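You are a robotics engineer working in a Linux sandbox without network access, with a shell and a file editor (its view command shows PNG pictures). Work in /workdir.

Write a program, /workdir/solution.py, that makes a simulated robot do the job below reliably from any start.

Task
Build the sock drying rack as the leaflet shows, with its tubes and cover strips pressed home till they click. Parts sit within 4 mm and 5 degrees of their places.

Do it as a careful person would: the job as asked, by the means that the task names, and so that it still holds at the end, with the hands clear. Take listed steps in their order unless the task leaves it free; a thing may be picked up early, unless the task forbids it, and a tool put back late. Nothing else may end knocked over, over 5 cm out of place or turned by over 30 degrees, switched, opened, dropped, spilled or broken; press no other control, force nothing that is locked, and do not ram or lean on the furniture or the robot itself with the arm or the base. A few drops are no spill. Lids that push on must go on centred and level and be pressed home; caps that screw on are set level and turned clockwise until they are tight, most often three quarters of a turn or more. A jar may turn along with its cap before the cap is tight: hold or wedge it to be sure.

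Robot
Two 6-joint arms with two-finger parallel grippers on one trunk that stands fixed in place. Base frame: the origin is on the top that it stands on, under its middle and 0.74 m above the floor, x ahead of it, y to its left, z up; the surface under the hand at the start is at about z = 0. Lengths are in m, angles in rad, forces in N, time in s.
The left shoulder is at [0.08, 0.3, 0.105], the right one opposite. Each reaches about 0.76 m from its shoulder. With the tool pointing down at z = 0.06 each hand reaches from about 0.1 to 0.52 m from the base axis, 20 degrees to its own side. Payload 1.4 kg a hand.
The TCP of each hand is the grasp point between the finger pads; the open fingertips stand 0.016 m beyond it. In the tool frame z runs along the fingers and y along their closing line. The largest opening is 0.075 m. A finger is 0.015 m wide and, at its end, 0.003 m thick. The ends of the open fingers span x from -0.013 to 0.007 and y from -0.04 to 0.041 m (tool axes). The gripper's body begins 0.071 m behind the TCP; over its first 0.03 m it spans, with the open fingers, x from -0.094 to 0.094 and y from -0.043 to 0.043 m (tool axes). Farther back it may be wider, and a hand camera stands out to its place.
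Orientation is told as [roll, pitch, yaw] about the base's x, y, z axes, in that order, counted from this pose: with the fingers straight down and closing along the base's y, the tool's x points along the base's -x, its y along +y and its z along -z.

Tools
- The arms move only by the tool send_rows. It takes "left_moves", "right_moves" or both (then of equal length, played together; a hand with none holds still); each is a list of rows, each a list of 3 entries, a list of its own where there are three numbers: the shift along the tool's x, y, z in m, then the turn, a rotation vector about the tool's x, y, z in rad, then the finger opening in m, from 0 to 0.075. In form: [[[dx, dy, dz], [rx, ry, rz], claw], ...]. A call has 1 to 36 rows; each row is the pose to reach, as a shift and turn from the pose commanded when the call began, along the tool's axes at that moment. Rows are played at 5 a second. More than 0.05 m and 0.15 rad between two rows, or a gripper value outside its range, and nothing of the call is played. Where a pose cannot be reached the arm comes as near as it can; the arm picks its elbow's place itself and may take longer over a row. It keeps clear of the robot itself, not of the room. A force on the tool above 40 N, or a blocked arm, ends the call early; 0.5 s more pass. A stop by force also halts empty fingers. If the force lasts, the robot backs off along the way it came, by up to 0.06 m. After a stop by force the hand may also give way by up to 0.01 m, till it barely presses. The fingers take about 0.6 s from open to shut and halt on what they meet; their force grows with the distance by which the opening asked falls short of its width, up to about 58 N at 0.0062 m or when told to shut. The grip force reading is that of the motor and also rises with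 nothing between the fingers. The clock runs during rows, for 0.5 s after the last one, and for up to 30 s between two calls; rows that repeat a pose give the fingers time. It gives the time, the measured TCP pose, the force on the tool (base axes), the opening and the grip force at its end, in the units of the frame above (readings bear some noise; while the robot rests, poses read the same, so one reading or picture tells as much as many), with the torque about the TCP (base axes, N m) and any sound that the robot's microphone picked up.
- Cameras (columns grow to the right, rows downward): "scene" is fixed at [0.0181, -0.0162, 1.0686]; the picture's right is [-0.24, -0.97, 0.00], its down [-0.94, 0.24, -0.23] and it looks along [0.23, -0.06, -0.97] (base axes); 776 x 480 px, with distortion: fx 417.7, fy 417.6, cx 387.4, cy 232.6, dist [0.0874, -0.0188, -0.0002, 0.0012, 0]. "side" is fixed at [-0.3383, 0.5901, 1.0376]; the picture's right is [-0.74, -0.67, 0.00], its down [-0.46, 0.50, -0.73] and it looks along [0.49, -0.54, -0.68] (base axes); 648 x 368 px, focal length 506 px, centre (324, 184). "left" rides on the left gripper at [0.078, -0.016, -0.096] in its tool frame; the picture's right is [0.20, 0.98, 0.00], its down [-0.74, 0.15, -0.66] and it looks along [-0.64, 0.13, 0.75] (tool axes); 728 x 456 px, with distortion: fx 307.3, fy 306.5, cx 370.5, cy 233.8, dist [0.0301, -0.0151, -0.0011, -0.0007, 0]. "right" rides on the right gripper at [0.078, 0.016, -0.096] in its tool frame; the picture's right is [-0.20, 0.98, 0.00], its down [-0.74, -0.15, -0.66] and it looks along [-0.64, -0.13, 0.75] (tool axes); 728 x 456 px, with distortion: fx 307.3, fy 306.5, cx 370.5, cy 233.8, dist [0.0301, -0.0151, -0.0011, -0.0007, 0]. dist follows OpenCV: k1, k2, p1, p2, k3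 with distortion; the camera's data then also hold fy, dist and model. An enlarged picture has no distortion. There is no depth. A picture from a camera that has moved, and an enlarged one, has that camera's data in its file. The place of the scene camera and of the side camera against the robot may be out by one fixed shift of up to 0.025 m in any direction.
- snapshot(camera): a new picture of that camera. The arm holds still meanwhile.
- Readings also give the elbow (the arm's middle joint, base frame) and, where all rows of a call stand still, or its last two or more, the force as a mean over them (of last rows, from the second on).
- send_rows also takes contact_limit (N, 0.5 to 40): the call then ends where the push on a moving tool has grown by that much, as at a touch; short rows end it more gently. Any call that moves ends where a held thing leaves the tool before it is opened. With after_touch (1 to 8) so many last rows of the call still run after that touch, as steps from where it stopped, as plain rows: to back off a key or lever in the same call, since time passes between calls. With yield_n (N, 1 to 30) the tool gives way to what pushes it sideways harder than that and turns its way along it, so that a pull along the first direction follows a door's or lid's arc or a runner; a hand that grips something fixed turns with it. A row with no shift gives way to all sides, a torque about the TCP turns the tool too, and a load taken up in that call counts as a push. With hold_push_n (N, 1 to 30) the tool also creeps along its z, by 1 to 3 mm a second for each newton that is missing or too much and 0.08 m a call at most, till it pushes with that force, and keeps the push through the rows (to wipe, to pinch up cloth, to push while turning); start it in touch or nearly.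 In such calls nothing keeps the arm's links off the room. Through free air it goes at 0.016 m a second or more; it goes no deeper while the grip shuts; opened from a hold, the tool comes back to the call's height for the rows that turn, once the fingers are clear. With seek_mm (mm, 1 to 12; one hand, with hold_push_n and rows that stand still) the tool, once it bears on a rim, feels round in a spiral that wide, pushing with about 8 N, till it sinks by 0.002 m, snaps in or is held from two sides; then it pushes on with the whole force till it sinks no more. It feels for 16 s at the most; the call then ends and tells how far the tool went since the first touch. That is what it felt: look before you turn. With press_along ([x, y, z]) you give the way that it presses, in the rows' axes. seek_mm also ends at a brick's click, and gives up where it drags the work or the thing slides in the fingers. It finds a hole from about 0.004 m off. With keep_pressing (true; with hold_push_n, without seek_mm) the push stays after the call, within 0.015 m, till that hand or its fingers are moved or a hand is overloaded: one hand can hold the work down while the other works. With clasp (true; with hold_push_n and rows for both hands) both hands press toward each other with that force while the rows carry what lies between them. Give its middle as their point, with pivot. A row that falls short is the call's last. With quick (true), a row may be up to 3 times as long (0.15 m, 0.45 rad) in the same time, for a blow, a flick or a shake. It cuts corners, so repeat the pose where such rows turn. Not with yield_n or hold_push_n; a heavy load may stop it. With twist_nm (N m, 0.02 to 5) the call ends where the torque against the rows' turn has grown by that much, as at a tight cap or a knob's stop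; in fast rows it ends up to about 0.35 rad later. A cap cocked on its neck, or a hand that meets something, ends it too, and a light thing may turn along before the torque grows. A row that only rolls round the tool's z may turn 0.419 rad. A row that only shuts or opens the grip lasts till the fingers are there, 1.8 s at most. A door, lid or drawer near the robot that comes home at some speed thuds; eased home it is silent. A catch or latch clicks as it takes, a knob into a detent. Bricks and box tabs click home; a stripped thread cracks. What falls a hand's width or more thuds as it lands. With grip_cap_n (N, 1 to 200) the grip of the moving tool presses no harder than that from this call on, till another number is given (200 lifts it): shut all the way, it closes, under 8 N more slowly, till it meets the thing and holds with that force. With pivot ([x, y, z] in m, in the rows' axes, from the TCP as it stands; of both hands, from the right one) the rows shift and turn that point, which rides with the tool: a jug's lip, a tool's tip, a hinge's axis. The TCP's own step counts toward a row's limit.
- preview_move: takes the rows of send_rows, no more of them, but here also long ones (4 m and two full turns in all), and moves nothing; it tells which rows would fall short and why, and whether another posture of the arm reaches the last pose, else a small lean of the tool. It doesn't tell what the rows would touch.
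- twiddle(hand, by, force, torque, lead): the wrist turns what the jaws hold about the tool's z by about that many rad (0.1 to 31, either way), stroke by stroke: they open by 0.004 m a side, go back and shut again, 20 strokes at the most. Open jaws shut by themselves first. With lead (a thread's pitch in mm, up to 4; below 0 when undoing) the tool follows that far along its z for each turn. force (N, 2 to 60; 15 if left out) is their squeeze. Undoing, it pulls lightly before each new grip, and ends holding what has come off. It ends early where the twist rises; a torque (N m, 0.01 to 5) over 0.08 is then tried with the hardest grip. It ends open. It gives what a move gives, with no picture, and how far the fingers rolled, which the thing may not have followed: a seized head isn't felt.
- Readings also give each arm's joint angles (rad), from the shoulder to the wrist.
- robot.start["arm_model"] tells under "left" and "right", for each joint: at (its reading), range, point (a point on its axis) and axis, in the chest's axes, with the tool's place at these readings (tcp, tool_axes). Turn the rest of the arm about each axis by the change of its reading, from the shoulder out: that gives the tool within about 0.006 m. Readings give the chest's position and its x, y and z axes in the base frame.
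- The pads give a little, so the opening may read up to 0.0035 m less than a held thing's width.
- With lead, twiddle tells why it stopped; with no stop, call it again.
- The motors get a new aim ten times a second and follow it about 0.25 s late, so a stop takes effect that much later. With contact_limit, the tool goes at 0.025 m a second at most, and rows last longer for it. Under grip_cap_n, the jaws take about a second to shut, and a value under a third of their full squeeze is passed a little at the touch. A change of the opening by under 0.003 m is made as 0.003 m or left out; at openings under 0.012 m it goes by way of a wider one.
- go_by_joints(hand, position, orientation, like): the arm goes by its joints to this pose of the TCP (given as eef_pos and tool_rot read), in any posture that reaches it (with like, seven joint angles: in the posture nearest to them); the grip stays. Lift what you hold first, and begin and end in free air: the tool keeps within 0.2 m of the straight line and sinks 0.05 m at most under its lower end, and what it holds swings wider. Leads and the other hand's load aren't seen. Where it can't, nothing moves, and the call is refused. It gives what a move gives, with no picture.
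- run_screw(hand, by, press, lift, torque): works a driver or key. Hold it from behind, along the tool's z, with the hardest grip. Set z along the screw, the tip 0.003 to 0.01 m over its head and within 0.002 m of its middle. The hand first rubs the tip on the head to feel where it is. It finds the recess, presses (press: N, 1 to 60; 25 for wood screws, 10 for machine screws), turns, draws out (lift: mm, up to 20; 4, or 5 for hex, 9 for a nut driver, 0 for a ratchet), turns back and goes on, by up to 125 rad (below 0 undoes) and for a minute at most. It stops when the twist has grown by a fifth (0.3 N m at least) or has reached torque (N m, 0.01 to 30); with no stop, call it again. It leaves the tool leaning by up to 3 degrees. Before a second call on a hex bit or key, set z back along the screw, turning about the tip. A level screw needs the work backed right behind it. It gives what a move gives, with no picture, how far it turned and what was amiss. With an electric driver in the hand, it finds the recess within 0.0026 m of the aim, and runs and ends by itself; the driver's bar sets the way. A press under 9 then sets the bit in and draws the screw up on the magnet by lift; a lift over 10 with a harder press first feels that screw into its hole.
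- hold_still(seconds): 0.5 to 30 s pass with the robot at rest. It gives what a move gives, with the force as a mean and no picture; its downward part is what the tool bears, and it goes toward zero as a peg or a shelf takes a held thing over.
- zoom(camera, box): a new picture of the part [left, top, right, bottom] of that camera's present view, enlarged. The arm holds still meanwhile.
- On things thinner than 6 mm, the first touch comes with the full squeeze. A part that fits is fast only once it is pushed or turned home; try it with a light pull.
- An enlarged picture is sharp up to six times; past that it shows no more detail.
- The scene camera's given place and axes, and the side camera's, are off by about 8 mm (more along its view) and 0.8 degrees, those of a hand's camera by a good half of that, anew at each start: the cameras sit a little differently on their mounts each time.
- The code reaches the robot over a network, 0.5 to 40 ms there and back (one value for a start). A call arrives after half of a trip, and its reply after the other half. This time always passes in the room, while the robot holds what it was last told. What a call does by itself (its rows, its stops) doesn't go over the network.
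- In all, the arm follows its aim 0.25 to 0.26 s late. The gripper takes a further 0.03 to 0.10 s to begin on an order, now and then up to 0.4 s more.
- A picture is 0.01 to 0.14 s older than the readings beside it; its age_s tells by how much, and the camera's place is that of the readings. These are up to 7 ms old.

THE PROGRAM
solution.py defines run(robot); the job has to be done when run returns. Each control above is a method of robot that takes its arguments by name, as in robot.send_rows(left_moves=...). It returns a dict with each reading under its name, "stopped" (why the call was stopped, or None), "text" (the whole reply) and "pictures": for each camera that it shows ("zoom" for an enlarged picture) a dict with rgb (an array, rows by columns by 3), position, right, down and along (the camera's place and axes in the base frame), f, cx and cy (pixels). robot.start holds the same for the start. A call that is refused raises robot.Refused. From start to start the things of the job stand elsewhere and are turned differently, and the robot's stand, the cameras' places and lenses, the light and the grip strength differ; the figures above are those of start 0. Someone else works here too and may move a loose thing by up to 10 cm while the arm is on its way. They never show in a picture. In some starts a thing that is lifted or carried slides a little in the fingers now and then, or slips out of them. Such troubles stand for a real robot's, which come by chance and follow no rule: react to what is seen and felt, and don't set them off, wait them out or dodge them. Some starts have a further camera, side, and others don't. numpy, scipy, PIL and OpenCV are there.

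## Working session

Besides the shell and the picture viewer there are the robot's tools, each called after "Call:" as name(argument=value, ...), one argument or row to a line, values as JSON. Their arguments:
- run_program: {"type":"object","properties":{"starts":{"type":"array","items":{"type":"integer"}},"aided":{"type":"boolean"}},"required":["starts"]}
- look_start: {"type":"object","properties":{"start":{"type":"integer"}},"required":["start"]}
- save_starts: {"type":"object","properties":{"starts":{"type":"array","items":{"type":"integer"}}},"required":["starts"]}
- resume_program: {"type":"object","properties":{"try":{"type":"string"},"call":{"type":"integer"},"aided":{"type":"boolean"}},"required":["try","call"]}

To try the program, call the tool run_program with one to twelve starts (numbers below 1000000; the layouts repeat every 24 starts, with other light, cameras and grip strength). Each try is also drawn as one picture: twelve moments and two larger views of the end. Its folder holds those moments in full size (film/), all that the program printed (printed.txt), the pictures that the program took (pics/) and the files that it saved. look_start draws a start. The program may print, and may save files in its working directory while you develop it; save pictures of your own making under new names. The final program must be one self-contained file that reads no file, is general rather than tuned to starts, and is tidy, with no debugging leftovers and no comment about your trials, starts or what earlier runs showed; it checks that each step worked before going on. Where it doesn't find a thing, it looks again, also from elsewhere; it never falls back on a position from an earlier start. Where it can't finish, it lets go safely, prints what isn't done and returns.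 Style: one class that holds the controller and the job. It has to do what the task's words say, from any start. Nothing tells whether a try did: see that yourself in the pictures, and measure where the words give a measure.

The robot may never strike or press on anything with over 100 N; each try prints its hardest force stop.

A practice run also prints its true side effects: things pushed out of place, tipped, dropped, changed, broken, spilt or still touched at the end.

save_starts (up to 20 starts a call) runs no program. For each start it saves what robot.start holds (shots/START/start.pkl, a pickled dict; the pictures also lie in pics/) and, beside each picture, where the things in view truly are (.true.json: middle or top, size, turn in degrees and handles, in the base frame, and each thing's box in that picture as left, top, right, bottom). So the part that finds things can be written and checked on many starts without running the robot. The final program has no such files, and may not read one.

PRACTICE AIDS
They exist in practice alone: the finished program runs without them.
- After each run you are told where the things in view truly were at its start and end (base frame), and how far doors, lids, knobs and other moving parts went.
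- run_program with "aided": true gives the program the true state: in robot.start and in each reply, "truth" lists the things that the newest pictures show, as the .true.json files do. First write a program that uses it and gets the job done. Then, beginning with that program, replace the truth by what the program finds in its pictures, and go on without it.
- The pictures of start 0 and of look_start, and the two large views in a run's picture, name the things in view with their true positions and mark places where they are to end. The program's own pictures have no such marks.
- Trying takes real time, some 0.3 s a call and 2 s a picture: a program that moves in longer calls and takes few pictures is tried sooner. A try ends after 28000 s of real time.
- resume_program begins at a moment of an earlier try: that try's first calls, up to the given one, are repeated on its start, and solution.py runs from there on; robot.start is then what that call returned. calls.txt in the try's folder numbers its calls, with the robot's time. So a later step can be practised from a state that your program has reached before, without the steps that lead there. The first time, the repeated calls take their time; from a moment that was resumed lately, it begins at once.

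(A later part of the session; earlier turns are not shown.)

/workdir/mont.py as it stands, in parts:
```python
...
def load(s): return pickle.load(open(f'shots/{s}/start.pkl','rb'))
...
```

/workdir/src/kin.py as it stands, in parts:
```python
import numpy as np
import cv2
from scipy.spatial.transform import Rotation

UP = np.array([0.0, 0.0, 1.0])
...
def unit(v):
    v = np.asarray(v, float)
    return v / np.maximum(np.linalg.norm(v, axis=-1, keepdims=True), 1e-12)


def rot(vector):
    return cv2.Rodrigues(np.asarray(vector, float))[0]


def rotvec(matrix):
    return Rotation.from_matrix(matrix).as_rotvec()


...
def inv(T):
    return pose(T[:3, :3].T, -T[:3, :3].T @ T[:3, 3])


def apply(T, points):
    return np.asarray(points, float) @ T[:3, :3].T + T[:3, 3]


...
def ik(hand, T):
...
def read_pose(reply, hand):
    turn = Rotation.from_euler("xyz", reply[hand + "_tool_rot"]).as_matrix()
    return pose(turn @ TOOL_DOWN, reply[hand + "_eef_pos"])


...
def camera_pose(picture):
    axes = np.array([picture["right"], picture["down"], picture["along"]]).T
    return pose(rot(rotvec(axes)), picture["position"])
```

View /workdir/v/a.png

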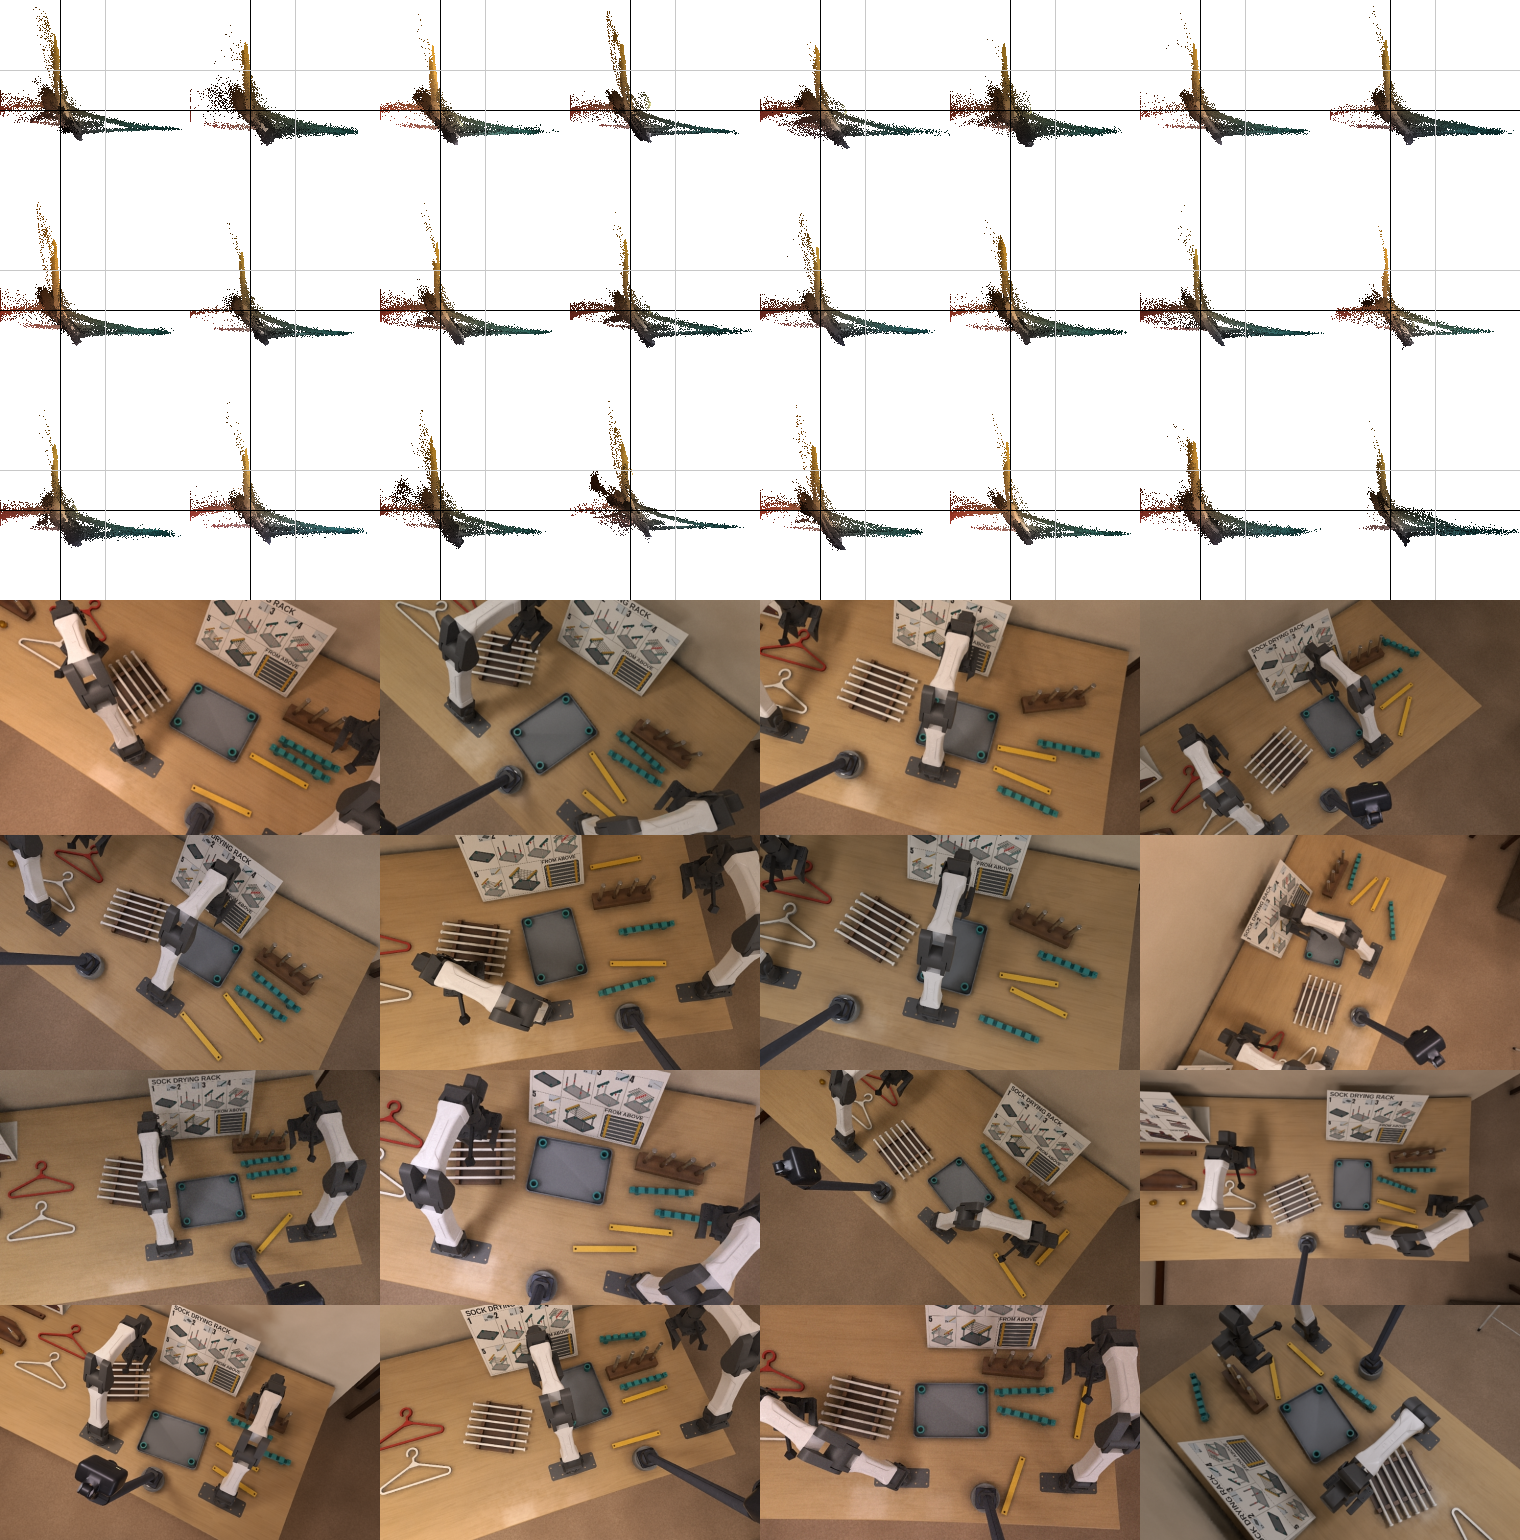

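```bash
cd /workdir; cat > src/shapes.py <<'E'


# ---------------------------------------------------------------- shapes

SOCKET_X, SOCKET_Y, SOCKET_R, SOCKET_TOP, TRAY_FLOOR = 0.1125, 0.0765, 0.0135, 0.034, 0.004
TUBE_R, TUBE_LENGTH = 0.008, 0.16
HALF_BAR, HALF_WIDTH, PEG_X = 0.1075, 0.010, 0.099
RAIL_UNDER, RAIL_NOTCH, RAIL_TOP, PEG_TOP = 0.020, 0.031, 0.042, 0.047
ROD_R, HALF_ROD, ROD_PITCH = 0.005, 0.1315, 0.034
STRIP_TOP = 0.010
NOTCH_HALF, PEG_R, HOLE_R, HEAD_LENGTH, BORE_R = 0.0056, 0.00275, 0.0035, 0.007, 0.0098
NOTCHES = (np.arange(6) - 2.5) * ROD_PITCH
TEAL, YELLOW, WHITE, WOOD, DARK, STEEL, UNSEEN = range(7)


def ring(centre, axis, radius, count):
    """Points of a circle and its tangents there."""
    axis = unit(axis)
    u = unit(np.cross(axis, np.eye(3)[np.argmin(np.abs(axis))]))
    angle = np.arange(count)[:, None] * 2 * np.pi / count
    spokes = np.cos(angle) * u + np.sin(angle) * np.cross(axis, u)
    return np.asarray(centre) + radius * spokes, np.cross(axis, spokes)


def along(a, b, spacing):
    """Evenly spread points between two ends."""
    a, b = np.asarray(a, float), np.asarray(b, float)
    count = max(1, round(np.linalg.norm(b - a) / spacing))
    return a + (np.arange(count)[:, None] + 0.5) / count * (b - a)


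class Solid:
    """A convex piece of a shape."""

    def __init__(self, corners, colour):
        self.corners = np.asarray(corners, float)
        self.planes = np.unique(ConvexHull(self.corners).equations.round(6), axis=0)
        self.centre = (self.corners.min(0) + self.corners.max(0)) / 2
        self.radius = np.linalg.norm(self.corners - self.centre, axis=1).max()
        self.colour = colour

    def entry(self, eye, rays):
        """How far along each ray it is first met (inf where it is missed)."""
        slope = rays @ self.planes[:, :3].T
        slope[np.abs(slope) < 1e-9] = 1e-9
        cut = -(self.planes[:, :3] @ eye + self.planes[:, 3]) / slope
        near = np.where(slope < 0, cut, -np.inf).max(1)
        far = np.where(slope > 0, cut, np.inf).min(1)
        return np.where((near < far) & (near > 0), near, np.inf)


class Shape:
    """Convex solids, and samples of the edges that a camera can see on them."""

    def __init__(self):
        self.solids = []
        self.points, self.tangents = np.zeros((0, 3)), np.zeros((0, 3))
        self.radii, self.colours = np.zeros(0), np.zeros(0, int)

    def edge(self, points, tangents, colour, radius=0.0):
        if colour != UNSEEN:
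            self.points = np.vstack([self.points, points])
            self.tangents = np.vstack([self.tangents, np.broadcast_to(tangents, points.shape)])
            self.radii = np.r_[self.radii, np.full(len(points), radius)]
            self.colours = np.r_[self.colours, np.full(len(points), colour)]

    def line(self, a, b, colour, spacing=0.004, radius=0.0):
        self.edge(along(a, b, spacing), unit(np.subtract(b, a)), colour, radius)

    def circle(self, centre, axis, radius, colour, count=16):
        self.edge(*ring(centre, axis, radius, count), colour)

    def hull(self, corners, colour=UNSEEN):
        self.solids.append(Solid(corners, colour))

    def box(self, low, high, colour=UNSEEN, spacing=0.004, edges=True):
        corners = np.array(list(itertools.product(*zip(low, high))))
        self.hull(corners, colour)
        for a, b in itertools.combinations(corners, 2):
            if edges and np.count_nonzero(a != b) == 1:
                self.line(a, b, colour, spacing)

    def cylinder(self, a, b, radius, colour=UNSEEN, spacing=0.004, rims=(0, 1), count=16):
        axis = np.subtract(b, a)
        self.hull(np.vstack([ring(end, axis, radius, 14)[0] for end in (a, b)]), colour)
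        for side in (-1, 1):
            self.line(a, b, colour, spacing, side * radius)
        for end in rims:
            self.circle((a, b)[end], axis, radius, colour, count)


def base_shape():
    shape = Shape()
    shape.box((-0.14, -0.105, 0), (0.14, 0.105, TRAY_FLOOR))
    for s in (-1, 1):
        shape.box((s * 0.136, -0.1, 0), (s * 0.14, 0.1, 0.014))
        shape.box((-0.135, s * 0.101, 0), (0.135, s * 0.105, 0.014))
    for x, y in itertools.product((-SOCKET_X, SOCKET_X), (-SOCKET_Y, SOCKET_Y)):
        shape.cylinder((x, y, TRAY_FLOOR), (x, y, SOCKET_TOP), SOCKET_R, TEAL, 0.003, count=32)
        shape.circle((x, y, SOCKET_TOP), UP, BORE_R, TEAL)
    return shape


def tube_shape():
    shape = Shape()
    shape.cylinder((0, 0, 0.0015), (0, 0, TUBE_LENGTH - 0.0015), TUBE_R, STEEL, 0.003, rims=())
    for z in (0, TUBE_LENGTH):
        shape.circle((0, 0, z), UP, TUBE_R - 0.0012, STEEL)
    return shape


def rail_shape():
    shape = Shape()
    shape.box((-HALF_BAR, -HALF_WIDTH, RAIL_UNDER), (HALF_BAR, HALF_WIDTH, RAIL_NOTCH), TEAL, edges=False)
    outline, bevel = [], 0.0018
    for a, b in zip(np.r_[-HALF_BAR, NOTCHES + NOTCH_HALF], np.r_[NOTCHES - NOTCH_HALF, HALF_BAR]):
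        tooth = [(a, RAIL_NOTCH), (a, RAIL_TOP - bevel), (a + bevel, RAIL_TOP),
                 (b - bevel, RAIL_TOP), (b, RAIL_TOP - bevel), (b, RAIL_NOTCH)]
        shape.hull([(x, y, z) for x, z in tooth for y in (-HALF_WIDTH, HALF_WIDTH)], TEAL)
        outline += tooth
    outline[0], outline[-1] = (-HALF_BAR, RAIL_UNDER), (HALF_BAR, RAIL_UNDER)
    for (x0, z0), (x1, z1) in zip(outline, outline[1:] + outline[:1]):
        shape.line((x0, -HALF_WIDTH, z0), (x0, HALF_WIDTH, z0), TEAL, 0.007)
        if np.hypot(x1 - x0, z1 - z0) > 2 * bevel:
            for y in (-HALF_WIDTH, HALF_WIDTH):
                shape.line((x0, y, z0), (x1, y, z1), TEAL)
    for s in (-1, 1):
        shape.cylinder((s * SOCKET_Y, 0, 0), (s * SOCKET_Y, 0, RAIL_UNDER), SOCKET_R, TEAL, count=24)
        shape.cylinder((s * PEG_X, 0, RAIL_TOP), (s * PEG_X, 0, PEG_TOP), PEG_R, TEAL, rims=(1,), count=10)
    return shape


def rod_shape():
    shape = Shape()
    neck = HALF_ROD - HEAD_LENGTH
    shape.cylinder((-neck, 0, 0), (neck, 0, 0), ROD_R, WHITE, 0.008, rims=())
    for s in (-1, 1):
        shape.cylinder((s * neck, 0, 0), (s * HALF_ROD, 0, 0), 0.008, WHITE, 0.003)
    return shape


def strip_shape():
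    shape = Shape()
    shape.box((-HALF_BAR, -HALF_WIDTH, 0), (HALF_BAR, HALF_WIDTH, STRIP_TOP), YELLOW, 0.003)
    for s in (-1, 1):
        shape.circle((s * PEG_X, 0, STRIP_TOP), UP, HOLE_R, YELLOW)
    return shape


def holder_shape():
    shape = Shape()
    shape.box((-0.115, -0.03, 0), (0.115, 0.03, 0.032), WOOD, 0.006)
    return shape


def finger_shape(side):
    shape = Shape()
    tip = [(0.006, 0, 0.017), (-0.007, 0, 0.017), (0.006, 0.003, 0.017), (-0.007, 0.003, 0.017)]
    waist = [(0.006, 0, -0.025), (-0.048, 0, -0.025), (0.004, 0.018, -0.025), (-0.048, 0.016, -0.025)]
    root = [(0.006, 0, -0.06), (-0.095, 0, -0.056), (0.004, 0.036, -0.06), (-0.095, 0.03, -0.056)]
    for piece in (tip + waist, waist + root):
        shape.hull(np.array(piece) * [1, side, 1], DARK)
    return shape


def palm_shape():
    shape = Shape()
    shape.box((-0.096, -0.046, -0.088), (0.008, 0.046, -0.06))
    shape.box((-0.092, -0.03, -0.2), (-0.014, 0.03, -0.088))
    return shape
E
cat > src/vision.py <<'E'


# ---------------------------------------------------------------- seeing

def spread(shift, turn):
    """Standard deviations of a pose, from millimetres and degrees along its own axes."""
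    return np.r_[np.broadcast_to(shift, 3) * 1e-3, np.radians(np.broadcast_to(turn, 3))]


def twist(T):
    return np.r_[T[:3, 3], rotvec(T[:3, :3])]


def untwist(v):
    return pose(rot(v[3:]), v[:3])


class Thing:
    """Something rigid, placed in its parent's frame; `play` tells how far that may be wrong."""

    def __init__(self, kind, shape=None, local=None, parent=None, play=None):
        self.kind, self.shape, self.parent, self.play = kind, shape, parent, play
        self.local = np.eye(4) if local is None else local

    @property
    def pose(self):
        return self.local if self.parent is None else self.parent.pose @ self.local

    def put(self, world_pose, parent, play):
        self.local = world_pose.copy() if parent is None else inv(parent.pose) @ world_pose
        self.parent, self.play = parent, play

    def lineage(self):
        return [self] + (self.parent.lineage() if self.parent else [])


def ramp(x, low, high):
    return np.clip((x - low) / (high - low), 0, 1)


def likeness(rgb, colour):
    """How much pixels, given relative to the table's colour, look like a material (0 to 1)."""
    log = np.log(np.maximum(rgb, 1e-3))
    green, warm, light = log[..., 1] - log[..., 0], log[..., 1] - log[..., 2], log[..., 1]
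    if colour == TEAL:
        return ramp(green + 0.5 * warm, 0.16, 0.34) * ramp(green, 0.15, 0.25)
    if colour == YELLOW:
        return ramp(warm + 0.4 * light, 0.18, 0.36) * ramp(warm, 0.05, 0.15) * ramp(green, -0.4, -0.3)
    if colour == WHITE:
        return ramp(light - 1.5 * warm, 0.25, 0.55) * ramp(warm, 0.02, -0.08) * ramp(green, 0.45, 0.35)
    if colour == WOOD:
        return ramp(light + 3 * green, -0.4, -0.7) * ramp(green, 0.05, -0.03)
    if colour == DARK:
        return ramp(light, -0.3, -0.55) * ramp(green, 0.5, 0.35)
    return np.ones_like(light)


class View:
    """One picture and the camera (a Thing) that took it."""

    def __init__(self, picture, camera, table_colour):
        self.camera = camera
        rgb = cv2.GaussianBlur(picture["rgb"].astype(np.float32), (0, 0), 0.8)
        self.rgb = (rgb + 8) / (np.float32(table_colour) + 8)
        self.size = np.array(rgb.shape[1::-1])
        self.focal = np.array([picture["f"], picture.get("fy", picture["f"])])
        self.centre = np.array([picture["cx"], picture["cy"]])
        self.lens = np.asarray(picture.get("dist", np.zeros(5)), float)

    def project(self, points):
        """Pixels and depths of world points."""
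        local = apply(inv(self.camera.pose), points)
        depth = local[..., 2]
        x, y = np.moveaxis(local[..., :2], -1, 0) / np.maximum(depth, 1e-3)
        k1, k2, p1, p2, k3 = self.lens
        r2 = np.minimum(x * x + y * y, 2.5)
        gain = 1 + r2 * (k1 + r2 * (k2 + r2 * k3))
        bent = np.stack([x * gain + 2 * p1 * x * y + p2 * (r2 + 2 * x * x),
                         y * gain + 2 * p2 * x * y + p1 * (r2 + 2 * y * y)], -1)
        return bent * self.focal + self.centre, depth

    def shows(self, pixels, depth):
        return (depth > 0.02) & np.all((pixels > 3) & (pixels < self.size - 4), axis=-1)

    def sample(self, pixels):
        return cv2.remap(self.rgb, pixels.astype(np.float32), None, cv2.INTER_LINEAR,
                         borderMode=cv2.BORDER_REPLICATE)


def cast(things, eye, targets):
    """Distance to, and colour of, what the rays from the eye through the targets meet first."""
    rays = unit(targets - eye)
    reach, colour = np.full(len(rays), np.inf), np.full(len(rays), UNSEEN)
    for thing in things:
        T = thing.pose
        local_eye, local_rays = apply(inv(T), eye), rays @ T[:3, :3]
        for solid in thing.shape.solids:
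            way = solid.centre - local_eye
            clear = way @ way - solid.radius ** 2
            near = np.flatnonzero(local_rays @ way > (np.sqrt(clear) if clear > 0 else -np.inf))
            if len(near):
                entry = solid.entry(local_eye, local_rays[near])
                first = entry < reach[near]
                reach[near[first]], colour[near[first]] = entry[first], solid.colour
    return reach, colour


class Edges:
    """The edge samples of one thing that one view should show, and where they were found."""

    STEPS = np.arange(-14, 15)

    def __init__(self, view, thing):
        self.view, self.thing = view, thing
        shape = thing.shape
        eye = apply(inv(thing.pose), view.camera.pose[:3, 3])
        across = unit(np.cross(shape.tangents, shape.points - eye))
        toward = np.cross(shape.tangents, across)
        lean = np.clip(np.abs(shape.radii) / np.maximum(np.sum((eye - shape.points) * toward, 1), 1e-6), 0, 1)
        self.points = (shape.points + (shape.radii * np.sqrt(1 - lean ** 2))[:, None] * across
                       + (np.abs(shape.radii) * lean)[:, None] * toward)
        self.tangents, self.across, self.colours = shape.tangents, across, shape.colours
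        self.outline = np.zeros(len(across), bool)
        self.keep(view.shows(*view.project(self.world())))

    def world(self, shift=0.0):
        return apply(self.thing.pose, self.points + shift)

    def keep(self, which):
        for name in ("points", "tangents", "across", "colours", "outline"):
            setattr(self, name, getattr(self, name)[which])

    def locate(self):
        """Projects the samples; their normals point out of the thing."""
        self.pixels, self.depth = self.view.project(self.world())
        tangent = unit(self.view.project(self.world(1e-4 * self.tangents))[0] - self.pixels)
        outward = self.view.project(self.world(1e-4 * self.across))[0] - self.pixels
        self.normals = tangent[:, ::-1] * [1, -1]
        self.normals *= np.where(np.sum(self.normals * outward, 1) < 0, -1, 1)[:, None]
        self.noise = np.hypot(0.4, 0.00015 * self.view.focal[0] / self.depth)

    def derivatives(self, free):
        """Change of each sample along its normal for a small motion of each free thing."""
        camera, world = self.view.camera.pose, self.world()
        local = apply(inv(camera), world)
        slope = np.c_[self.normals, -np.sum(self.normals * local[:, :2], 1) / self.depth]
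        slope = slope * (self.view.focal[0] / self.depth)[:, None] @ camera[:3, :3].T
        J = np.zeros((len(world), 6 * len(free)))
        moved, moving = self.thing.lineage(), self.view.camera.lineage()
        for i, thing in enumerate(free):
            sign = (thing in moved) - (thing in moving)
            if sign:
                T = thing.pose
                lever = np.cross(world - T[:3, 3], slope)
                J[:, 6 * i:6 * i + 6] = sign * np.c_[slope @ T[:3, :3], lever @ T[:3, :3]]
        return J

    def search(self, reach):
        """Finds each sample's edge within `reach` pixels along its normal."""
        step = np.maximum(reach / 11, 0.7)[:, None]
        offsets = self.STEPS * step
        rgb = self.view.sample(self.pixels[:, None] + offsets[..., None] * self.normals[:, None])
        change = np.linalg.norm(rgb[:, 2:] - rgb[:, :-2], axis=2)
        before, peak, after = change[:, 1:-3], change[:, 2:-2], change[:, 3:-1]
        contrast = peak / (0.3 + rgb[:, 3:-3].mean(2))
        like = np.ones(offsets.shape)
        for colour in np.unique(self.colours):
            like[self.colours == colour] = likeness(rgb[self.colours == colour], colour)
        inner, outer = like[:, :-6], like[:, 6:]
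        plain = (~self.outline | (self.colours == STEEL))[:, None]
        fitting = np.where(plain, np.maximum(inner, outer), inner * (1 - 0.9 * outer))
        offsets = offsets[:, 3:-3]
        score = fitting * contrast / (contrast + 0.08) * (contrast > 0.035) * (peak >= before) * (peak > after)
        score *= np.exp(-0.7 * (offsets / reach[:, None]) ** 2) * (np.abs(offsets) <= reach[:, None])
        best = np.arange(len(score)), score.argmax(1)
        bend = np.minimum(before[best] - 2 * peak[best] + after[best], -1e-6)
        between = np.clip(0.5 * (before[best] - after[best]) / bend, -0.5, 0.5)
        self.miss = offsets[best] + between * step[:, 0]
        self.found = score[best] > 0.12


def visible_edges(view, things, occluders):
    """Edges of the things in a view, without those that are hidden."""
    eye = view.camera.pose[:3, 3]
    groups = [e for e in (Edges(view, thing) for thing in things) if len(e.points)]
    if not groups:
        return []
    targets = []
    for e in groups:
        gap = np.maximum(0.0008, 1.5 * np.linalg.norm(e.world() - eye, axis=1) / view.focal[0])[:, None]
        targets.append(np.stack([e.world(k * gap * e.across) for k in (0, -1, 1)], 1))
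    reach, colour = cast(occluders, eye, np.vstack(targets).reshape(-1, 3))
    cuts = np.cumsum([len(t) for t in targets])[:-1]
    for e, t, r, c in zip(groups, targets, np.split(reach.reshape(-1, 3), cuts),
                          np.split(colour.reshape(-1, 3), cuts)):
        distance = np.linalg.norm(t[:, 0] - eye, axis=1)
        own = c[:, 1:] == e.colours[:, None]
        covered = (r[:, 0] < distance - 0.0015) | np.any(~own & (r[:, 1:] < distance[:, None] - 0.004), axis=1)
        e.outline = own[:, 0] != own[:, 1]
        e.across = np.where(own[:, :1], e.across, -e.across)
        e.keep(~covered & own.any(1))
    return [e for e in groups if len(e.points)]


class Fit:
    """Moves the free things, within their play, till the edges of `things` match the views."""

    def __init__(self, views, things, free, occluders, rounds=9):
        self.free = free
        self.priors = [thing.local.copy() for thing in free]
        self.play = np.concatenate([thing.play for thing in free])
        for k, share in enumerate(np.r_[np.geomspace(2.5, 0.1, rounds - 2), 0, 0]):
            if k % 3 == 0 or k == rounds - 2:
                self.edges = [e for view in views for e in visible_edges(view, things, occluders)]
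            self.improve(share)

    def improve(self, share):
        rows, misses, noises = [np.zeros((0, len(self.play)))], [np.zeros(0)], [np.zeros(0)]
        for e in self.edges:
            e.locate()
            J = e.derivatives(self.free)
            doubt = np.minimum(share * np.linalg.norm(J * self.play, axis=1), 90)
            e.search(np.maximum(doubt, 6 * e.noise))
            close = doubt * e.depth / e.view.focal[0] < 0.002
            used = e.found & (e.outline | close)
            rows.append(J[used])
            misses.append(e.miss[used])
            noises.append((np.hypot(e.noise, doubt / 6) * np.where(e.outline, 1, 1.5))[used])
        noise = np.concatenate(noises)
        J, miss = np.vstack(rows) / noise[:, None], np.concatenate(misses) / noise
        drift = np.concatenate([twist(inv(p) @ t.local) for p, t in zip(self.priors, self.free)])
        step = np.zeros(len(drift))
        for _ in range(5):
            weight = 0.2 / (1 + ((miss - J @ step) / 2.5) ** 2) ** 2
            self.information = (J.T * weight) @ J + np.diag(self.play ** -2.0)
            step = np.linalg.solve(self.information, J.T @ (weight * miss) - drift / self.play ** 2)
        for thing, motion in zip(self.free, step.reshape(-1, 6)):
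            thing.local = thing.local @ untwist(motion)

    def support(self, thing=None, camera=None):
        """The share of the outline samples that lie on an edge of the picture, and their count."""
        hits = [(e.found & (np.abs(e.miss) < 3.5 * e.noise))[e.outline] for e in self.edges
                if thing in (None, e.thing) and camera in (None, e.view.camera)]
        hits = np.concatenate(hits + [np.zeros(0, bool)])
        return hits.sum() / max(len(hits), 1), len(hits)

    def covariance(self, thing):
        i = 6 * self.free.index(thing)
        return np.linalg.inv(self.information)[i:i + 6, i:i + 6]
E
sed -i 's/^import numpy as np/import itertools\nimport numpy as np/; s/^from scipy.spatial.transform/from scipy.spatial import ConvexHull\nfrom scipy.spatial.transform/' src/kin.py
cat > lib.py <<'E'
import pickle,sys,time,json,os
for _f in ('kin','shapes','vision'): exec(compile(open(f'/workdir/src/{_f}.py').read(),_f,'exec'))
np.set_printoptions(precision=3,suppress=True,linewidth=170)
def draw(fit,view,scale=1):
    im=np.clip(view.rgb*np.array([150,115,85]),0,255).astype(np.uint8)[...,::-1].copy()
    im=cv2.resize(im,None,fx=scale,fy=scale)
    for e in fit.edges:
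        if e.view is not view: continue
        e.locate()
        for p,f,m,o,n in zip(e.pixels,e.found,e.miss,e.outline,e.noise):
            c=((0,255,0) if o else (255,255,0)) if f and abs(m)<3.5*n else ((0,0,255) if o else (255,0,255))
            cv2.circle(im,tuple((((p+.5)*scale-.5)*16).astype(int).tolist()),14,c,-1,cv2.LINE_AA,4)
    return im
def tile(ims,cols,name='v/a.png',sc=1):
    H=max(i.shape[0] for i in ims);W=max(i.shape[1] for i in ims)
    ims=[cv2.copyMakeBorder(i,0,H-i.shape[0],0,W-i.shape[1],0) for i in ims]
    while len(ims)%cols: ims.append(ims[0]*0)
    cv2.imwrite(name,cv2.resize(np.vstack([np.hstack(ims[i:i+cols]) for i in range(0,len(ims),cols)]),None,fx=sc,fy=sc,interpolation=cv2.INTER_AREA))
def from_truth(tr):
    out=[]
    for t in tr:
        n=t['name'];c=np.array(t['centre']);a=np.radians(t['yaw'])
        m={'rack base':('base',base_shape,0,0),'notched rail':('rail',rail_shape,np.pi/2,0),'cover strip':('strip',strip_shape,np.pi/2,0),'drying rod':('rod',rod_shape,0,.023),'upright tube':('tube',tube_shape,0,.005)}.get(n)
        if m: out.append(Thing(m[0],m[1](),pose(rot([0,0,a+m[2]]),[c[0],c[1],m[3]]),None,spread((.4,.4,.05 if m[0]!='rod' else .5),(.02,.02,.4) if m[0]!='tube' else .5)))
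    return out
E
cat > t6.py <<'E'
from lib import *
run=sys.argv[1]
st=pickle.load(open(f'runs/{run}/start.pkl','rb')); L=pickle.load(open(f'runs/{run}/log.pkl','rb'))
W=from_truth(st['truth'])
def tablecol(ps):
    px=np.vstack([p['rgb'][::6,::6].reshape(-1,3) for p in ps]).astype(float)+1; a=np.log(px[:,0]/px[:,1]);b=np.log(px[:,1]/px[:,2])
    k=(a>.15)&(a<.45)&(b>.15)&(b<.6); px=px[k]; return np.median(px[px[:,1]>np.percentile(px[:,1],30)],0)
p0=L[0][2]['pictures']['scene']; sc=Thing('cam',None,camera_pose(p0),None,spread(15,.8)); tc=tablecol([p0])
V=[View(list(r['pictures'].values())[0],sc,tc) for c,_,r in L if c=='scene']
main=[w for w in W if w.kind in('base','rail','strip')]
t=time.time(); f=Fit(V,main,[sc]+main,W); print(time.time()-t,twist(inv(camera_pose(p0))@sc.pose)*1000,[np.round(f.support(w),2) for w in main])
tile([draw(f,v) for v in V[:6]],2)
out=[];ims=[]
for h in('left','right'):
    tc=tablecol([r['pictures'][h] for c,_,r in L if c==h]); print(tc)
    for c,q,r in L:
        if c!=h: continue
        p=r['pictures'][h]; M=read_pose(r['move'],h); X=inv(M)@camera_pose(p)
        tool=Thing('tool',palm_shape(),M,None,spread(10,3)); cam=Thing('cam',None,X,tool)
        fing=[Thing('f',finger_shape(s),pose(None,[0,s*.0375,0]),tool) for s in(-1,1)]
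        v=View(p,cam,tc); t=time.time()
        f=Fit([v],[w for w in W if w.kind!='tube'],[tool],W+[tool]+fing,12)
        d=twist(inv(M)@tool.pose); print(h,round(time.time()-t,2),(d[:3]*1000).round(1),np.degrees(d[3:]).round(2),np.round(f.support(),2),(np.sqrt(np.diag(f.covariance(tool)))*1000).round(1))
        out.append((h,ik(h,M),q,X,cam.pose,tool.pose,f.covariance(tool),f.support(),p,tc,r['move'])); ims.append(draw(f,v))
pickle.dump(out,open(f'runs/{run}/fit.pkl','wb')); tile([ims[i] for i in(0,5,22,47,49,50)],2,'v/b.png')
E
python3 t6.py 007_start17
```

```text
0.2936844825744629 [  3.483  -8.13    5.011 -16.473  -3.13    4.868] [array([  0.92, 583.  ]), array([  0.93, 502.  ]), array([  0.9, 408. ]), array([  1., 657.]), array([  0.98, 777.  ])]
[161. 125.  92.]
left 0.08 [11.6  6.1  7.7] [-1.44  2.41 -1.59] [  0.85 367.  ] [0.3 0.4 0.3 1.5 1.  0.6]
left 0.08 [-8.8 -3.8  5.8] [-1.82 -1.13 -3.06] [  0.63 247.  ] [0.6 0.9 0.8 4.8 4.  2.2]
left 0.12 [10.5 -4.2  5.8] [ 1.56  2.9  -3.  ] [  0.85 714.  ] [0.1 0.2 0.3 0.8 0.6 0.4]
left 0.08 [-6.7  2.6  9.4] [-2.43 -0.72 -3.23] [  0.8 419. ] [0.6 0.8 0.3 2.4 1.8 1.9]
left 0.08 [12.1 -7.9  7.6] [ 1.77  2.21 -1.7 ] [  0.87 249.  ] [0.3 0.7 0.3 2.8 1.7 1.5]
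left 0.07 [13.2 -4.6  6.6] [ 1.12  2.81 -1.49] [  0.91 181.  ] [0.5 0.8 0.5 3.5 2.6 1.8]
left 0.08 [11.2 -0.2  5.2] [ 0.32  3.18 -1.42] [  0.94 378.  ] [0.3 0.3 0.3 1.2 1.5 0.6]
left 0.08 [-1.1  5.4  5.9] [-2.53  1.83 -3.52] [  0.87 408.  ] [0.3 0.3 0.2 0.9 1.8 1.4]
left 0.05 [-17.2  -6.8  12.3] [-1.67  0.09 -5.3 ] [ 0.74 62.  ] [ 1.6  3.   2.3 11.3 15.1 13.7]
left 0.06 [-24.2  -3.3   6.3] [-0.88  2.67 -3.86] [  0.68 154.  ] [0.9 1.2 1.  6.5 4.  4. ]
left 0.07 [-3.3  6.4  9.3] [-2.71  0.21 -3.03] [  0.78 275.  ] [0.4 0.7 0.5 2.2 2.1 2.4]
left 0.05 [-16.   14.9  15. ] [ 1.47  0.22 -0.11] [  0.84 129.  ] [1.1 1.5 0.5 6.3 5.4 6.7]
left 0.11 [12.5 -4.1  5.3] [ 1.24  2.85 -3.32] [  0.9 690. ] [0.2 0.2 0.3 0.8 0.7 0.4]
left 0.06 [10.2 -1.8  6.7] [ 0.09  2.95 -0.96] [  0.94 192.  ] [0.5 0.6 0.5 2.7 2.7 1.5]
left 0.09 [12.6 -5.   7.9] [ 1.31  2.68 -1.16] [  0.83 383.  ] [0.4 0.8 0.4 2.6 1.8 1.3]
left 0.08 [-7.4 -0.5  8. ] [-2.51 -1.17 -2.8 ] [  0.81 432.  ] [0.6 1.6 0.5 5.1 2.2 2.9]
left 0.11 [2.9 9.3 4.8] [-2.05  2.33 -2.9 ] [  0.73 709.  ] [0.3 0.2 0.2 0.6 1.7 0.7]
left 0.07 [-6.9  0.9  6.6] [-2.39 -0.34 -3.42] [  0.8 298. ] [0.7 1.6 0.6 5.4 3.7 4.3]
left 0.14 [6.8 3.1 4.6] [-0.93  3.43 -3.64] [  0.71 996.  ] [0.2 0.2 0.2 0.5 0.8 0.6]
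left 0.06 [-7.4  2.2  8.7] [-2.53 -0.75 -3.51] [  0.72 234.  ] [0.7 1.3 0.5 4.4 3.  4.1]
left 0.08 [12.5  2.9  6.7] [-0.95  2.68 -1.7 ] [  0.83 354.  ] [0.2 0.3 0.3 1.2 1.1 0.5]
left 0.14 [9.4 3.8 5.2] [-1.07  3.3  -2.74] [   0.77 1034.  ] [0.2 0.2 0.1 0.6 0.7 0.3]
left 0.08 [ 2.6 -1.5  7.8] [ 2.05  1.35 -1.64] [  0.76 462.  ] [0.3 0.3 0.2 1.8 2.3 0.8]
left 0.07 [ 1.3 -2.7  5.5] [-2.45  2.27 -2.39] [  0.67 467.  ] [0.4 0.5 0.3 2.5 2.9 1.3]
left 0.1 [-6.2 -1.7  5. ] [ 1.5   2.33 -2.39] [  0.65 593.  ] [0.4 0.2 0.2 1.4 1.3 0.6]
[169. 131.  95.]
right 0.09 [-0.1  4.8 -9.1] [-0.34  0.83 -2.18] [  0.79 490.  ] [0.4 0.3 0.2 0.8 1.9 1.3]
right 0.1 [-5.7  5.1 -3.6] [-0.75 -1.52 -2.5 ] [  0.79 736.  ] [0.4 0.3 0.3 0.8 1.8 0.7]
right 0.11 [-3.8  4.1 -5.5] [-0.52 -1.54 -2.31] [  0.75 971.  ] [0.2 0.2 0.2 0.8 0.9 0.5]
right 0.06 [ 1.5  4.  -8.9] [-0.04  1.28 -2.19] [  0.82 393.  ] [0.3 0.4 0.2 1.3 1.1 1.4]
right 0.07 [ 0.6  2.  -9.8] [ 0.15  1.02 -2.09] [  0.9 380. ] [0.7 0.6 0.3 1.6 2.2 1.7]
right 0.07 [ 0.9  2.4 -8.1] [ 0.06  0.99 -1.94] [  0.77 510.  ] [0.5 0.4 0.3 1.4 1.7 1.1]
right 0.11 [-4.8  5.8 -8. ] [-1.53 -0.51 -2.1 ] [  0.69 888.  ] [0.3 0.3 0.2 1.2 1.1 1. ]
right 0.1 [-1.4  4.2 -7.5] [-1.41 -0.7  -1.92] [  0.71 848.  ] [0.3 0.3 0.2 1.1 1.1 0.8]
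right 0.08 [ 0.8  0.9 -8.8] [ 0.18  0.73 -2.14] [  0.84 441.  ] [0.6 0.5 0.4 1.4 2.1 1.1]
right 0.1 [-0.6  7.3 -5.6] [-1.53 -0.2  -2.18] [  0.78 769.  ] [0.2 0.4 0.4 1.7 0.9 0.5]
right 0.11 [ 2.3  1.  -4.9] [ 0.81  0.82 -2.4 ] [  0.82 878.  ] [0.3 0.3 0.2 0.8 1.1 0.5]
right 0.1 [ 0.8  5.  -9.8] [-0.98  1.04 -1.98] [  0.81 706.  ] [0.4 0.3 0.2 0.8 1.2 1.2]
right 0.1 [-3.4  5.9 -3.8] [-1.09 -1.39 -1.98] [  0.78 753.  ] [0.4 0.4 0.3 1.4 1.5 0.5]
right 0.08 [-5.2  7.  -1.7] [-1.4  -1.06 -2.76] [  0.73 293.  ] [0.4 0.2 0.3 1.  2.9 0.8]
right 0.09 [-4.5  6.5 -2.8] [-0.79 -1.72 -2.78] [  0.71 387.  ] [0.3 0.2 0.3 0.9 2.2 1.2]
right 0.1 [-2.8  6.6 -5.5] [-1.05 -1.   -2.46] [  0.74 853.  ] [0.2 0.4 0.2 1.3 0.7 0.5]
right 0.09 [-4.9  4.9 -3.2] [-0.58 -1.64 -2.57] [  0.77 612.  ] [0.3 0.2 0.2 0.6 1.6 0.7]
right 0.08 [ 3.5 -1.3 -6.6] [ 0.67  0.42 -2.89] [  0.81 533.  ] [0.5 0.6 0.3 1.6 1.5 1.2]
right 0.11 [-4.3  5.8 -8.1] [-1.58  0.08 -2.09] [  0.68 921.  ] [0.4 0.4 0.2 1.3 1.2 0.9]
right 0.11 [-3.6  5.3 -4. ] [-0.72 -1.84 -2.26] [  0.79 731.  ] [0.4 0.3 0.3 1.  1.6 0.9]
right 0.11 [-5.   3.4 -4.1] [-0.13 -1.64 -2.3 ] [  0.76 827.  ] [0.3 0.2 0.2 0.5 1.6 0.6]
right 0.07 [-6.1  6.7 -1.3] [-1.42 -1.14 -2.42] [  0.72 277.  ] [0.5 0.3 0.4 1.2 3.2 1. ]
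right 0.06 [  1.5   6.9 -10.4] [-2.59  1.51 -2.09] [  0.93 273.  ] [0.6 0.4 0.2 2.7 3.7 1.5]
right 0.07 [  1.6   1.9 -10.1] [-0.46  2.36 -1.6 ] [  0.78 403.  ] [0.4 0.2 0.2 1.6 3.2 1.1]
right 0.08 [-4.8  2.2 -4.5] [ 0.13 -1.51 -1.99] [  0.81 435.  ] [0.2 0.2 0.2 1.  2.  0.5]
right 0.09 [ 4.6  1.7 -9.8] [ 0.08  1.94 -2.17] [  0.74 509.  ] [0.2 0.1 0.2 1.  1.5 0.8]
right 0.06 [ -0.9  10.2 -10.3] [-1.68  0.96 -1.51] [  0.84 388.  ] [0.5 0.7 0.6 3.8 5.7 3.2]
right 0.06 [ -0.4   8.8 -10.3] [-0.98  1.57 -1.52] [  0.83 376.  ] [0.5 0.7 0.8 4.4 6.4 2.6]
right 0.07 [  0.7   7.  -10.5] [-2.43  0.64 -1.94] [  0.87 407.  ] [0.2 0.3 0.2 2.3 1.7 1. ]
right 0.07 [  2.7   3.  -10.1] [-0.42  2.22 -2.16] [  0.72 504.  ] [0.3 0.2 0.1 1.2 2.1 0.8]
```

View /workdir/v/b.png

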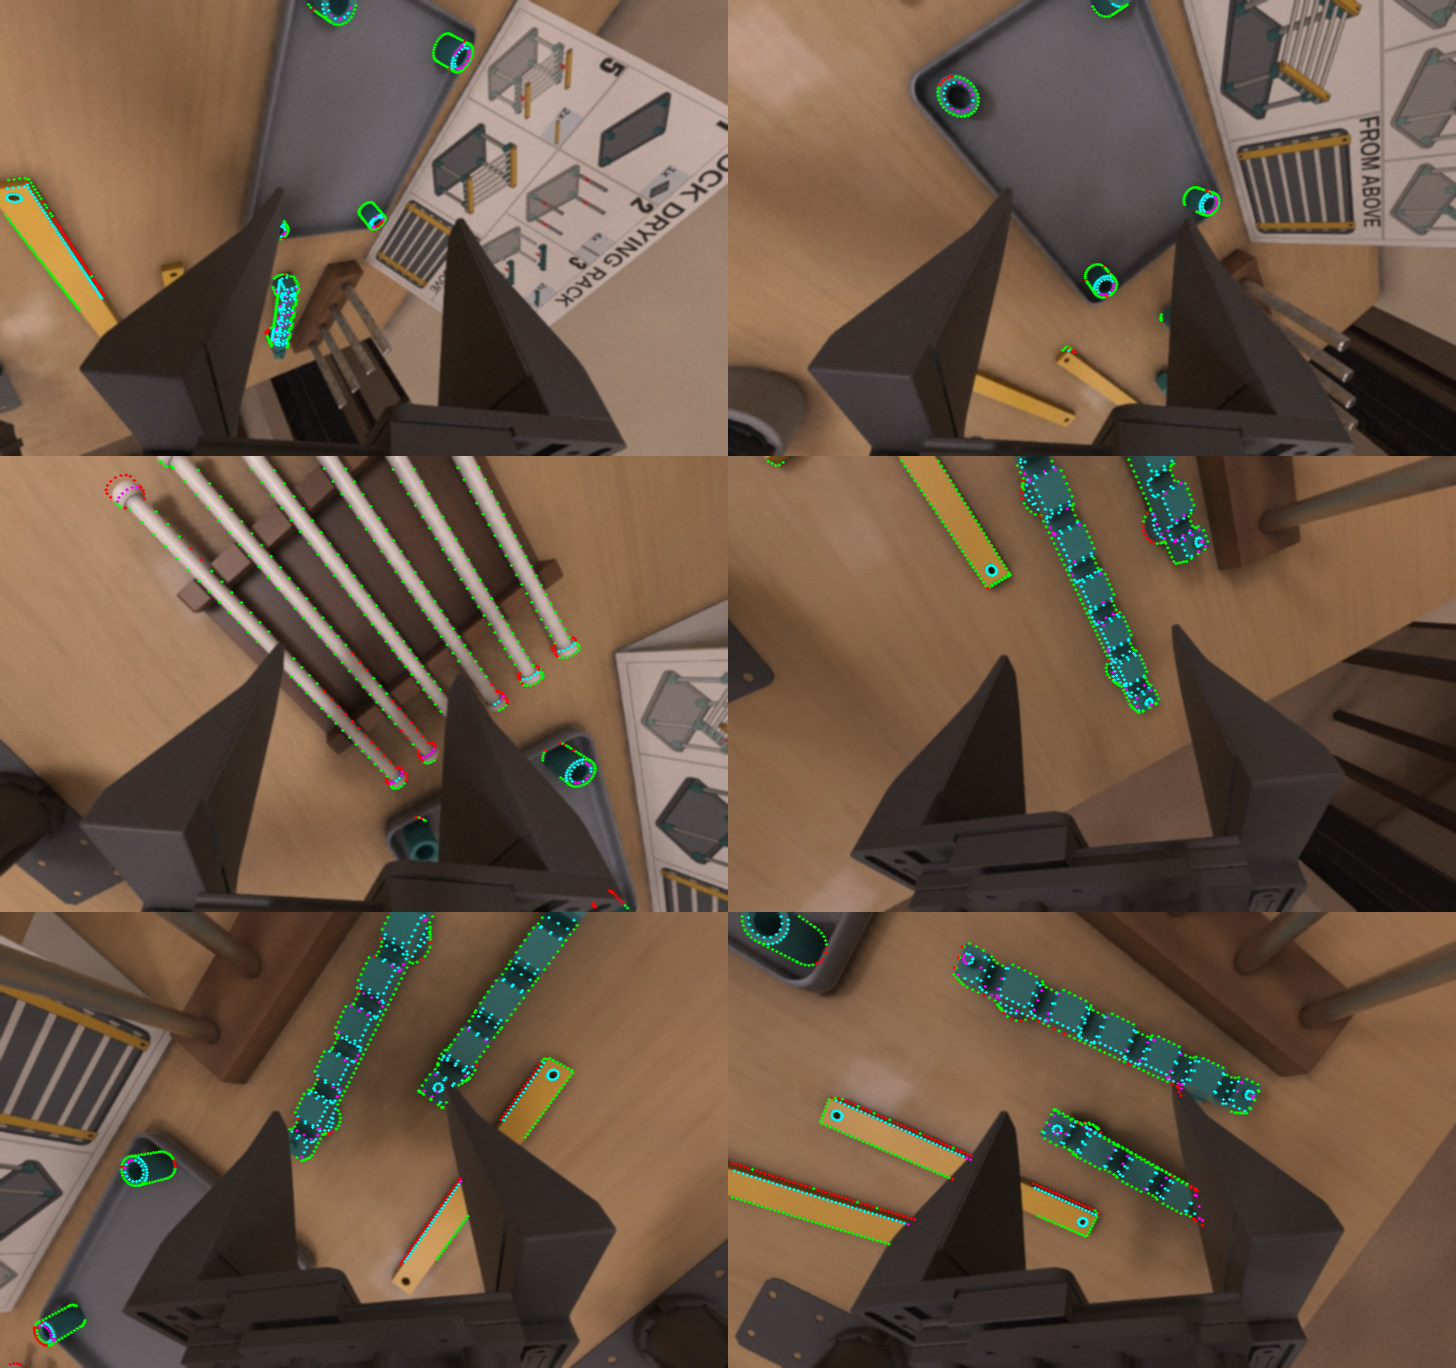

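```bash
cd /workdir; cat > t7.py <<'E'
import lib
from lib import *
run=sys.argv[1]
_k=Edges.keep
def keep(self,w):
    if not hasattr(self,'idx'): self.idx=np.arange(len(self.points))
    self.idx=self.idx[w]; _k(self,w)
Edges.keep=keep
st=pickle.load(open(f'runs/{run}/start.pkl','rb')); L=pickle.load(open(f'runs/{run}/log.pkl','rb')); F=pickle.load(open(f'runs/{run}/fit.pkl','rb'))
W=from_truth(st['truth']); main=[w for w in W if w.kind!='tube']
p0=L[0][2]['pictures']['scene']; sc=Thing('cam',None,camera_pose(p0),None,spread(15,.8)); tc=np.median(p0['rgb'].reshape(-1,3),0)
V=[View(list(r['pictures'].values())[0],sc,tc) for c,_,r in L if c=='scene']
Fit(V,main,[sc]+main,W); sc.play=spread(2,.1)
tools=[];HV=[]
for h,q,qc,X,C,T,cov,sup,p,tc,mv in F:
    if sup[1]<300: continue
    tool=Thing('tool',palm_shape(),T,None,spread(1.5,.3)); tools.append(tool); HV.append((View(p,Thing('cam',None,X,tool),tc),tool,[Thing('f',finger_shape(s),pose(None,[0,s*.0375,0]),tool) for s in(-1,1)]))
names='SOCKET_X SOCKET_Y SOCKET_R SOCKET_TOP TRAY_FLOOR HALF_BAR HALF_WIDTH PEG_X RAIL_UNDER RAIL_NOTCH RAIL_TOP PEG_TOP ROD_R HALF_ROD STRIP_TOP NOTCH_HALF PEG_R HOLE_R HEAD_LENGTH BORE_R HEAD_R'.split()
mk=dict(base=base_shape,rail=rail_shape,rod=rod_shape,strip=strip_shape)
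lib.HALF_ROD=.130; lib.HEAD_R=.0075
for it in range(5):
    S={k:m() for k,m in mk.items()}
    for w in main: w.shape=S[w.kind]
    D={}
    for n in names:
        setattr(lib,n,getattr(lib,n)+1e-8); D[n]={k:m() for k,m in mk.items()}; setattr(lib,n,getattr(lib,n)-1e-8)
    E=Fit(V,main,[sc],W,4).edges
    for v,tool,fi in HV: E+=Fit([v],main,[tool],W+[tool]+fi,4).edges
    free=[sc]+tools+main; N=6*len(free); H=np.zeros((N+len(names),)*2); g=np.zeros(len(H)); ms=[]
    for e in E:
        e.locate(); e.search(e.noise*8); J=e.derivatives(free); Jo=e.derivatives([e.thing])[:,:3]; s=e.thing.shape
        rad=unit(e.points-s.points[e.idx])
        P=np.array([np.sum(Jo*((D[n][e.thing.kind].points-s.points)[e.idx]+rad*(abs(D[n][e.thing.kind].radii)-abs(s.radii))[e.idx,None]),1)/1e-8 if len(D[n][e.thing.kind].points)==len(s.points) else Jo[:,0]*0 for n in names]).T
        J=np.c_[J,P]; w=e.found/e.noise**2/(1+(e.miss/e.noise/2.5)**2)**2; H+=(J.T*w)@J; g+=J.T@(w*e.miss); ms.append((e.miss/e.noise)[e.found])
    pl=np.r_[np.concatenate([t.play for t in free]),[1e-6 if n=='HALF_BAR' else 1e-3 for n in names]]
    x=np.linalg.solve(H+np.diag(pl**-2.),g)
    for t,m in zip(free,x[:N].reshape(-1,6)): t.local=t.local@untwist(m)
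    for n,d in zip(names,x[N:]): setattr(lib,n,getattr(lib,n)+d)
    print(np.median(abs(np.concatenate(ms))),{n:round(float(getattr(lib,n))*1000,2) for n in names})
print([round(w.pose[2,3],4) for w in main])
i=0;out=[]
for r in F:
    r=list(r)
    if r[7][1]>=300: r[5]=tools[i].pose; r[4]=r[5]@r[3]; i+=1; out.append(r)
pickle.dump(out,open(f'runs/{run}/fit2.pkl','wb'))
E
sed -i 's/(s \* HALF_ROD, 0, 0), 0.008/(s * HALF_ROD, 0, 0), HEAD_R/; s/^STRIP_TOP = 0.010/STRIP_TOP, HEAD_R = 0.010, 0.008/' src/shapes.py
python3 t7.py 007_start17 | tail -2; python3 t6.py 007_start7 | head -1;  python3 t7.py 007_start7 | tail -2
```

```text
0.577326369760731 {'SOCKET_X': 112.14, 'SOCKET_Y': 76.04, 'SOCKET_R': 13.94, 'SOCKET_TOP': 32.53, 'TRAY_FLOOR': 4.96, 'HALF_BAR': 107.5, 'HALF_WIDTH': 9.9, 'PEG_X': 99.12, 'RAIL_UNDER': 15.76, 'RAIL_NOTCH': 26.92, 'RAIL_TOP': 38.17, 'PEG_TOP': 44.78, 'ROD_R': 4.79, 'HALF_ROD': 130.68, 'STRIP_TOP': 9.44, 'NOTCH_HALF': 5.65, 'PEG_R': 2.58, 'HOLE_R': 3.5, 'HEAD_LENGTH': 6.14, 'BORE_R': 8.59, 'HEAD_R': 6.9}
[np.float64(-0.0), np.float64(0.0002), np.float64(-0.0002), np.float64(0.0222), np.float64(0.0224), np.float64(0.0227), np.float64(0.0227), np.float64(0.0228), np.float64(0.0226), np.float64(-0.0), np.float64(0.0)]
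0.32007622718811035 [-12.555   2.231  17.277  -0.46    8.791  -2.4  ] [array([  0.94, 659.  ]), array([  0.91, 290.  ]), array([  0.86, 450.  ]), array([  0.84, 400.  ]), array([  0.9, 384. ])]
0.4711305898334454 {'SOCKET_X': 112.12, 'SOCKET_Y': 76.07, 'SOCKET_R': 14.01, 'SOCKET_TOP': 33.0, 'TRAY_FLOOR': 5.34, 'HALF_BAR': 107.5, 'HALF_WIDTH': 9.89, 'PEG_X': 99.08, 'RAIL_UNDER': 15.79, 'RAIL_NOTCH': 27.02, 'RAIL_TOP': 38.13, 'PEG_TOP': 45.2, 'ROD_R': 4.91, 'HALF_ROD': 131.09, 'STRIP_TOP': 9.66, 'NOTCH_HALF': 5.62, 'PEG_R': 2.86, 'HOLE_R': 3.47, 'HEAD_LENGTH': 6.41, 'BORE_R': 8.86, 'HEAD_R': 7.46}
[np.float64(0.0), np.float64(-0.0), np.float64(0.0001), np.float64(0.0232), np.float64(0.023), np.float64(0.0228), np.float64(0.0226), np.float64(0.0224), np.float64(0.0222), np.float64(0.0002), np.float64(-0.0002)]Traceback (most recent call last):
  File "/workdir/t6.py", line 25, in <module>
    pickle.dump(out,open(f'runs/{run}/fit.pkl','wb')); tile([ims[i] for i in(0,5,22,47,49,50)],2,'v/b.png')
                                                             ~~~^^^
IndexError: list index out of range
```

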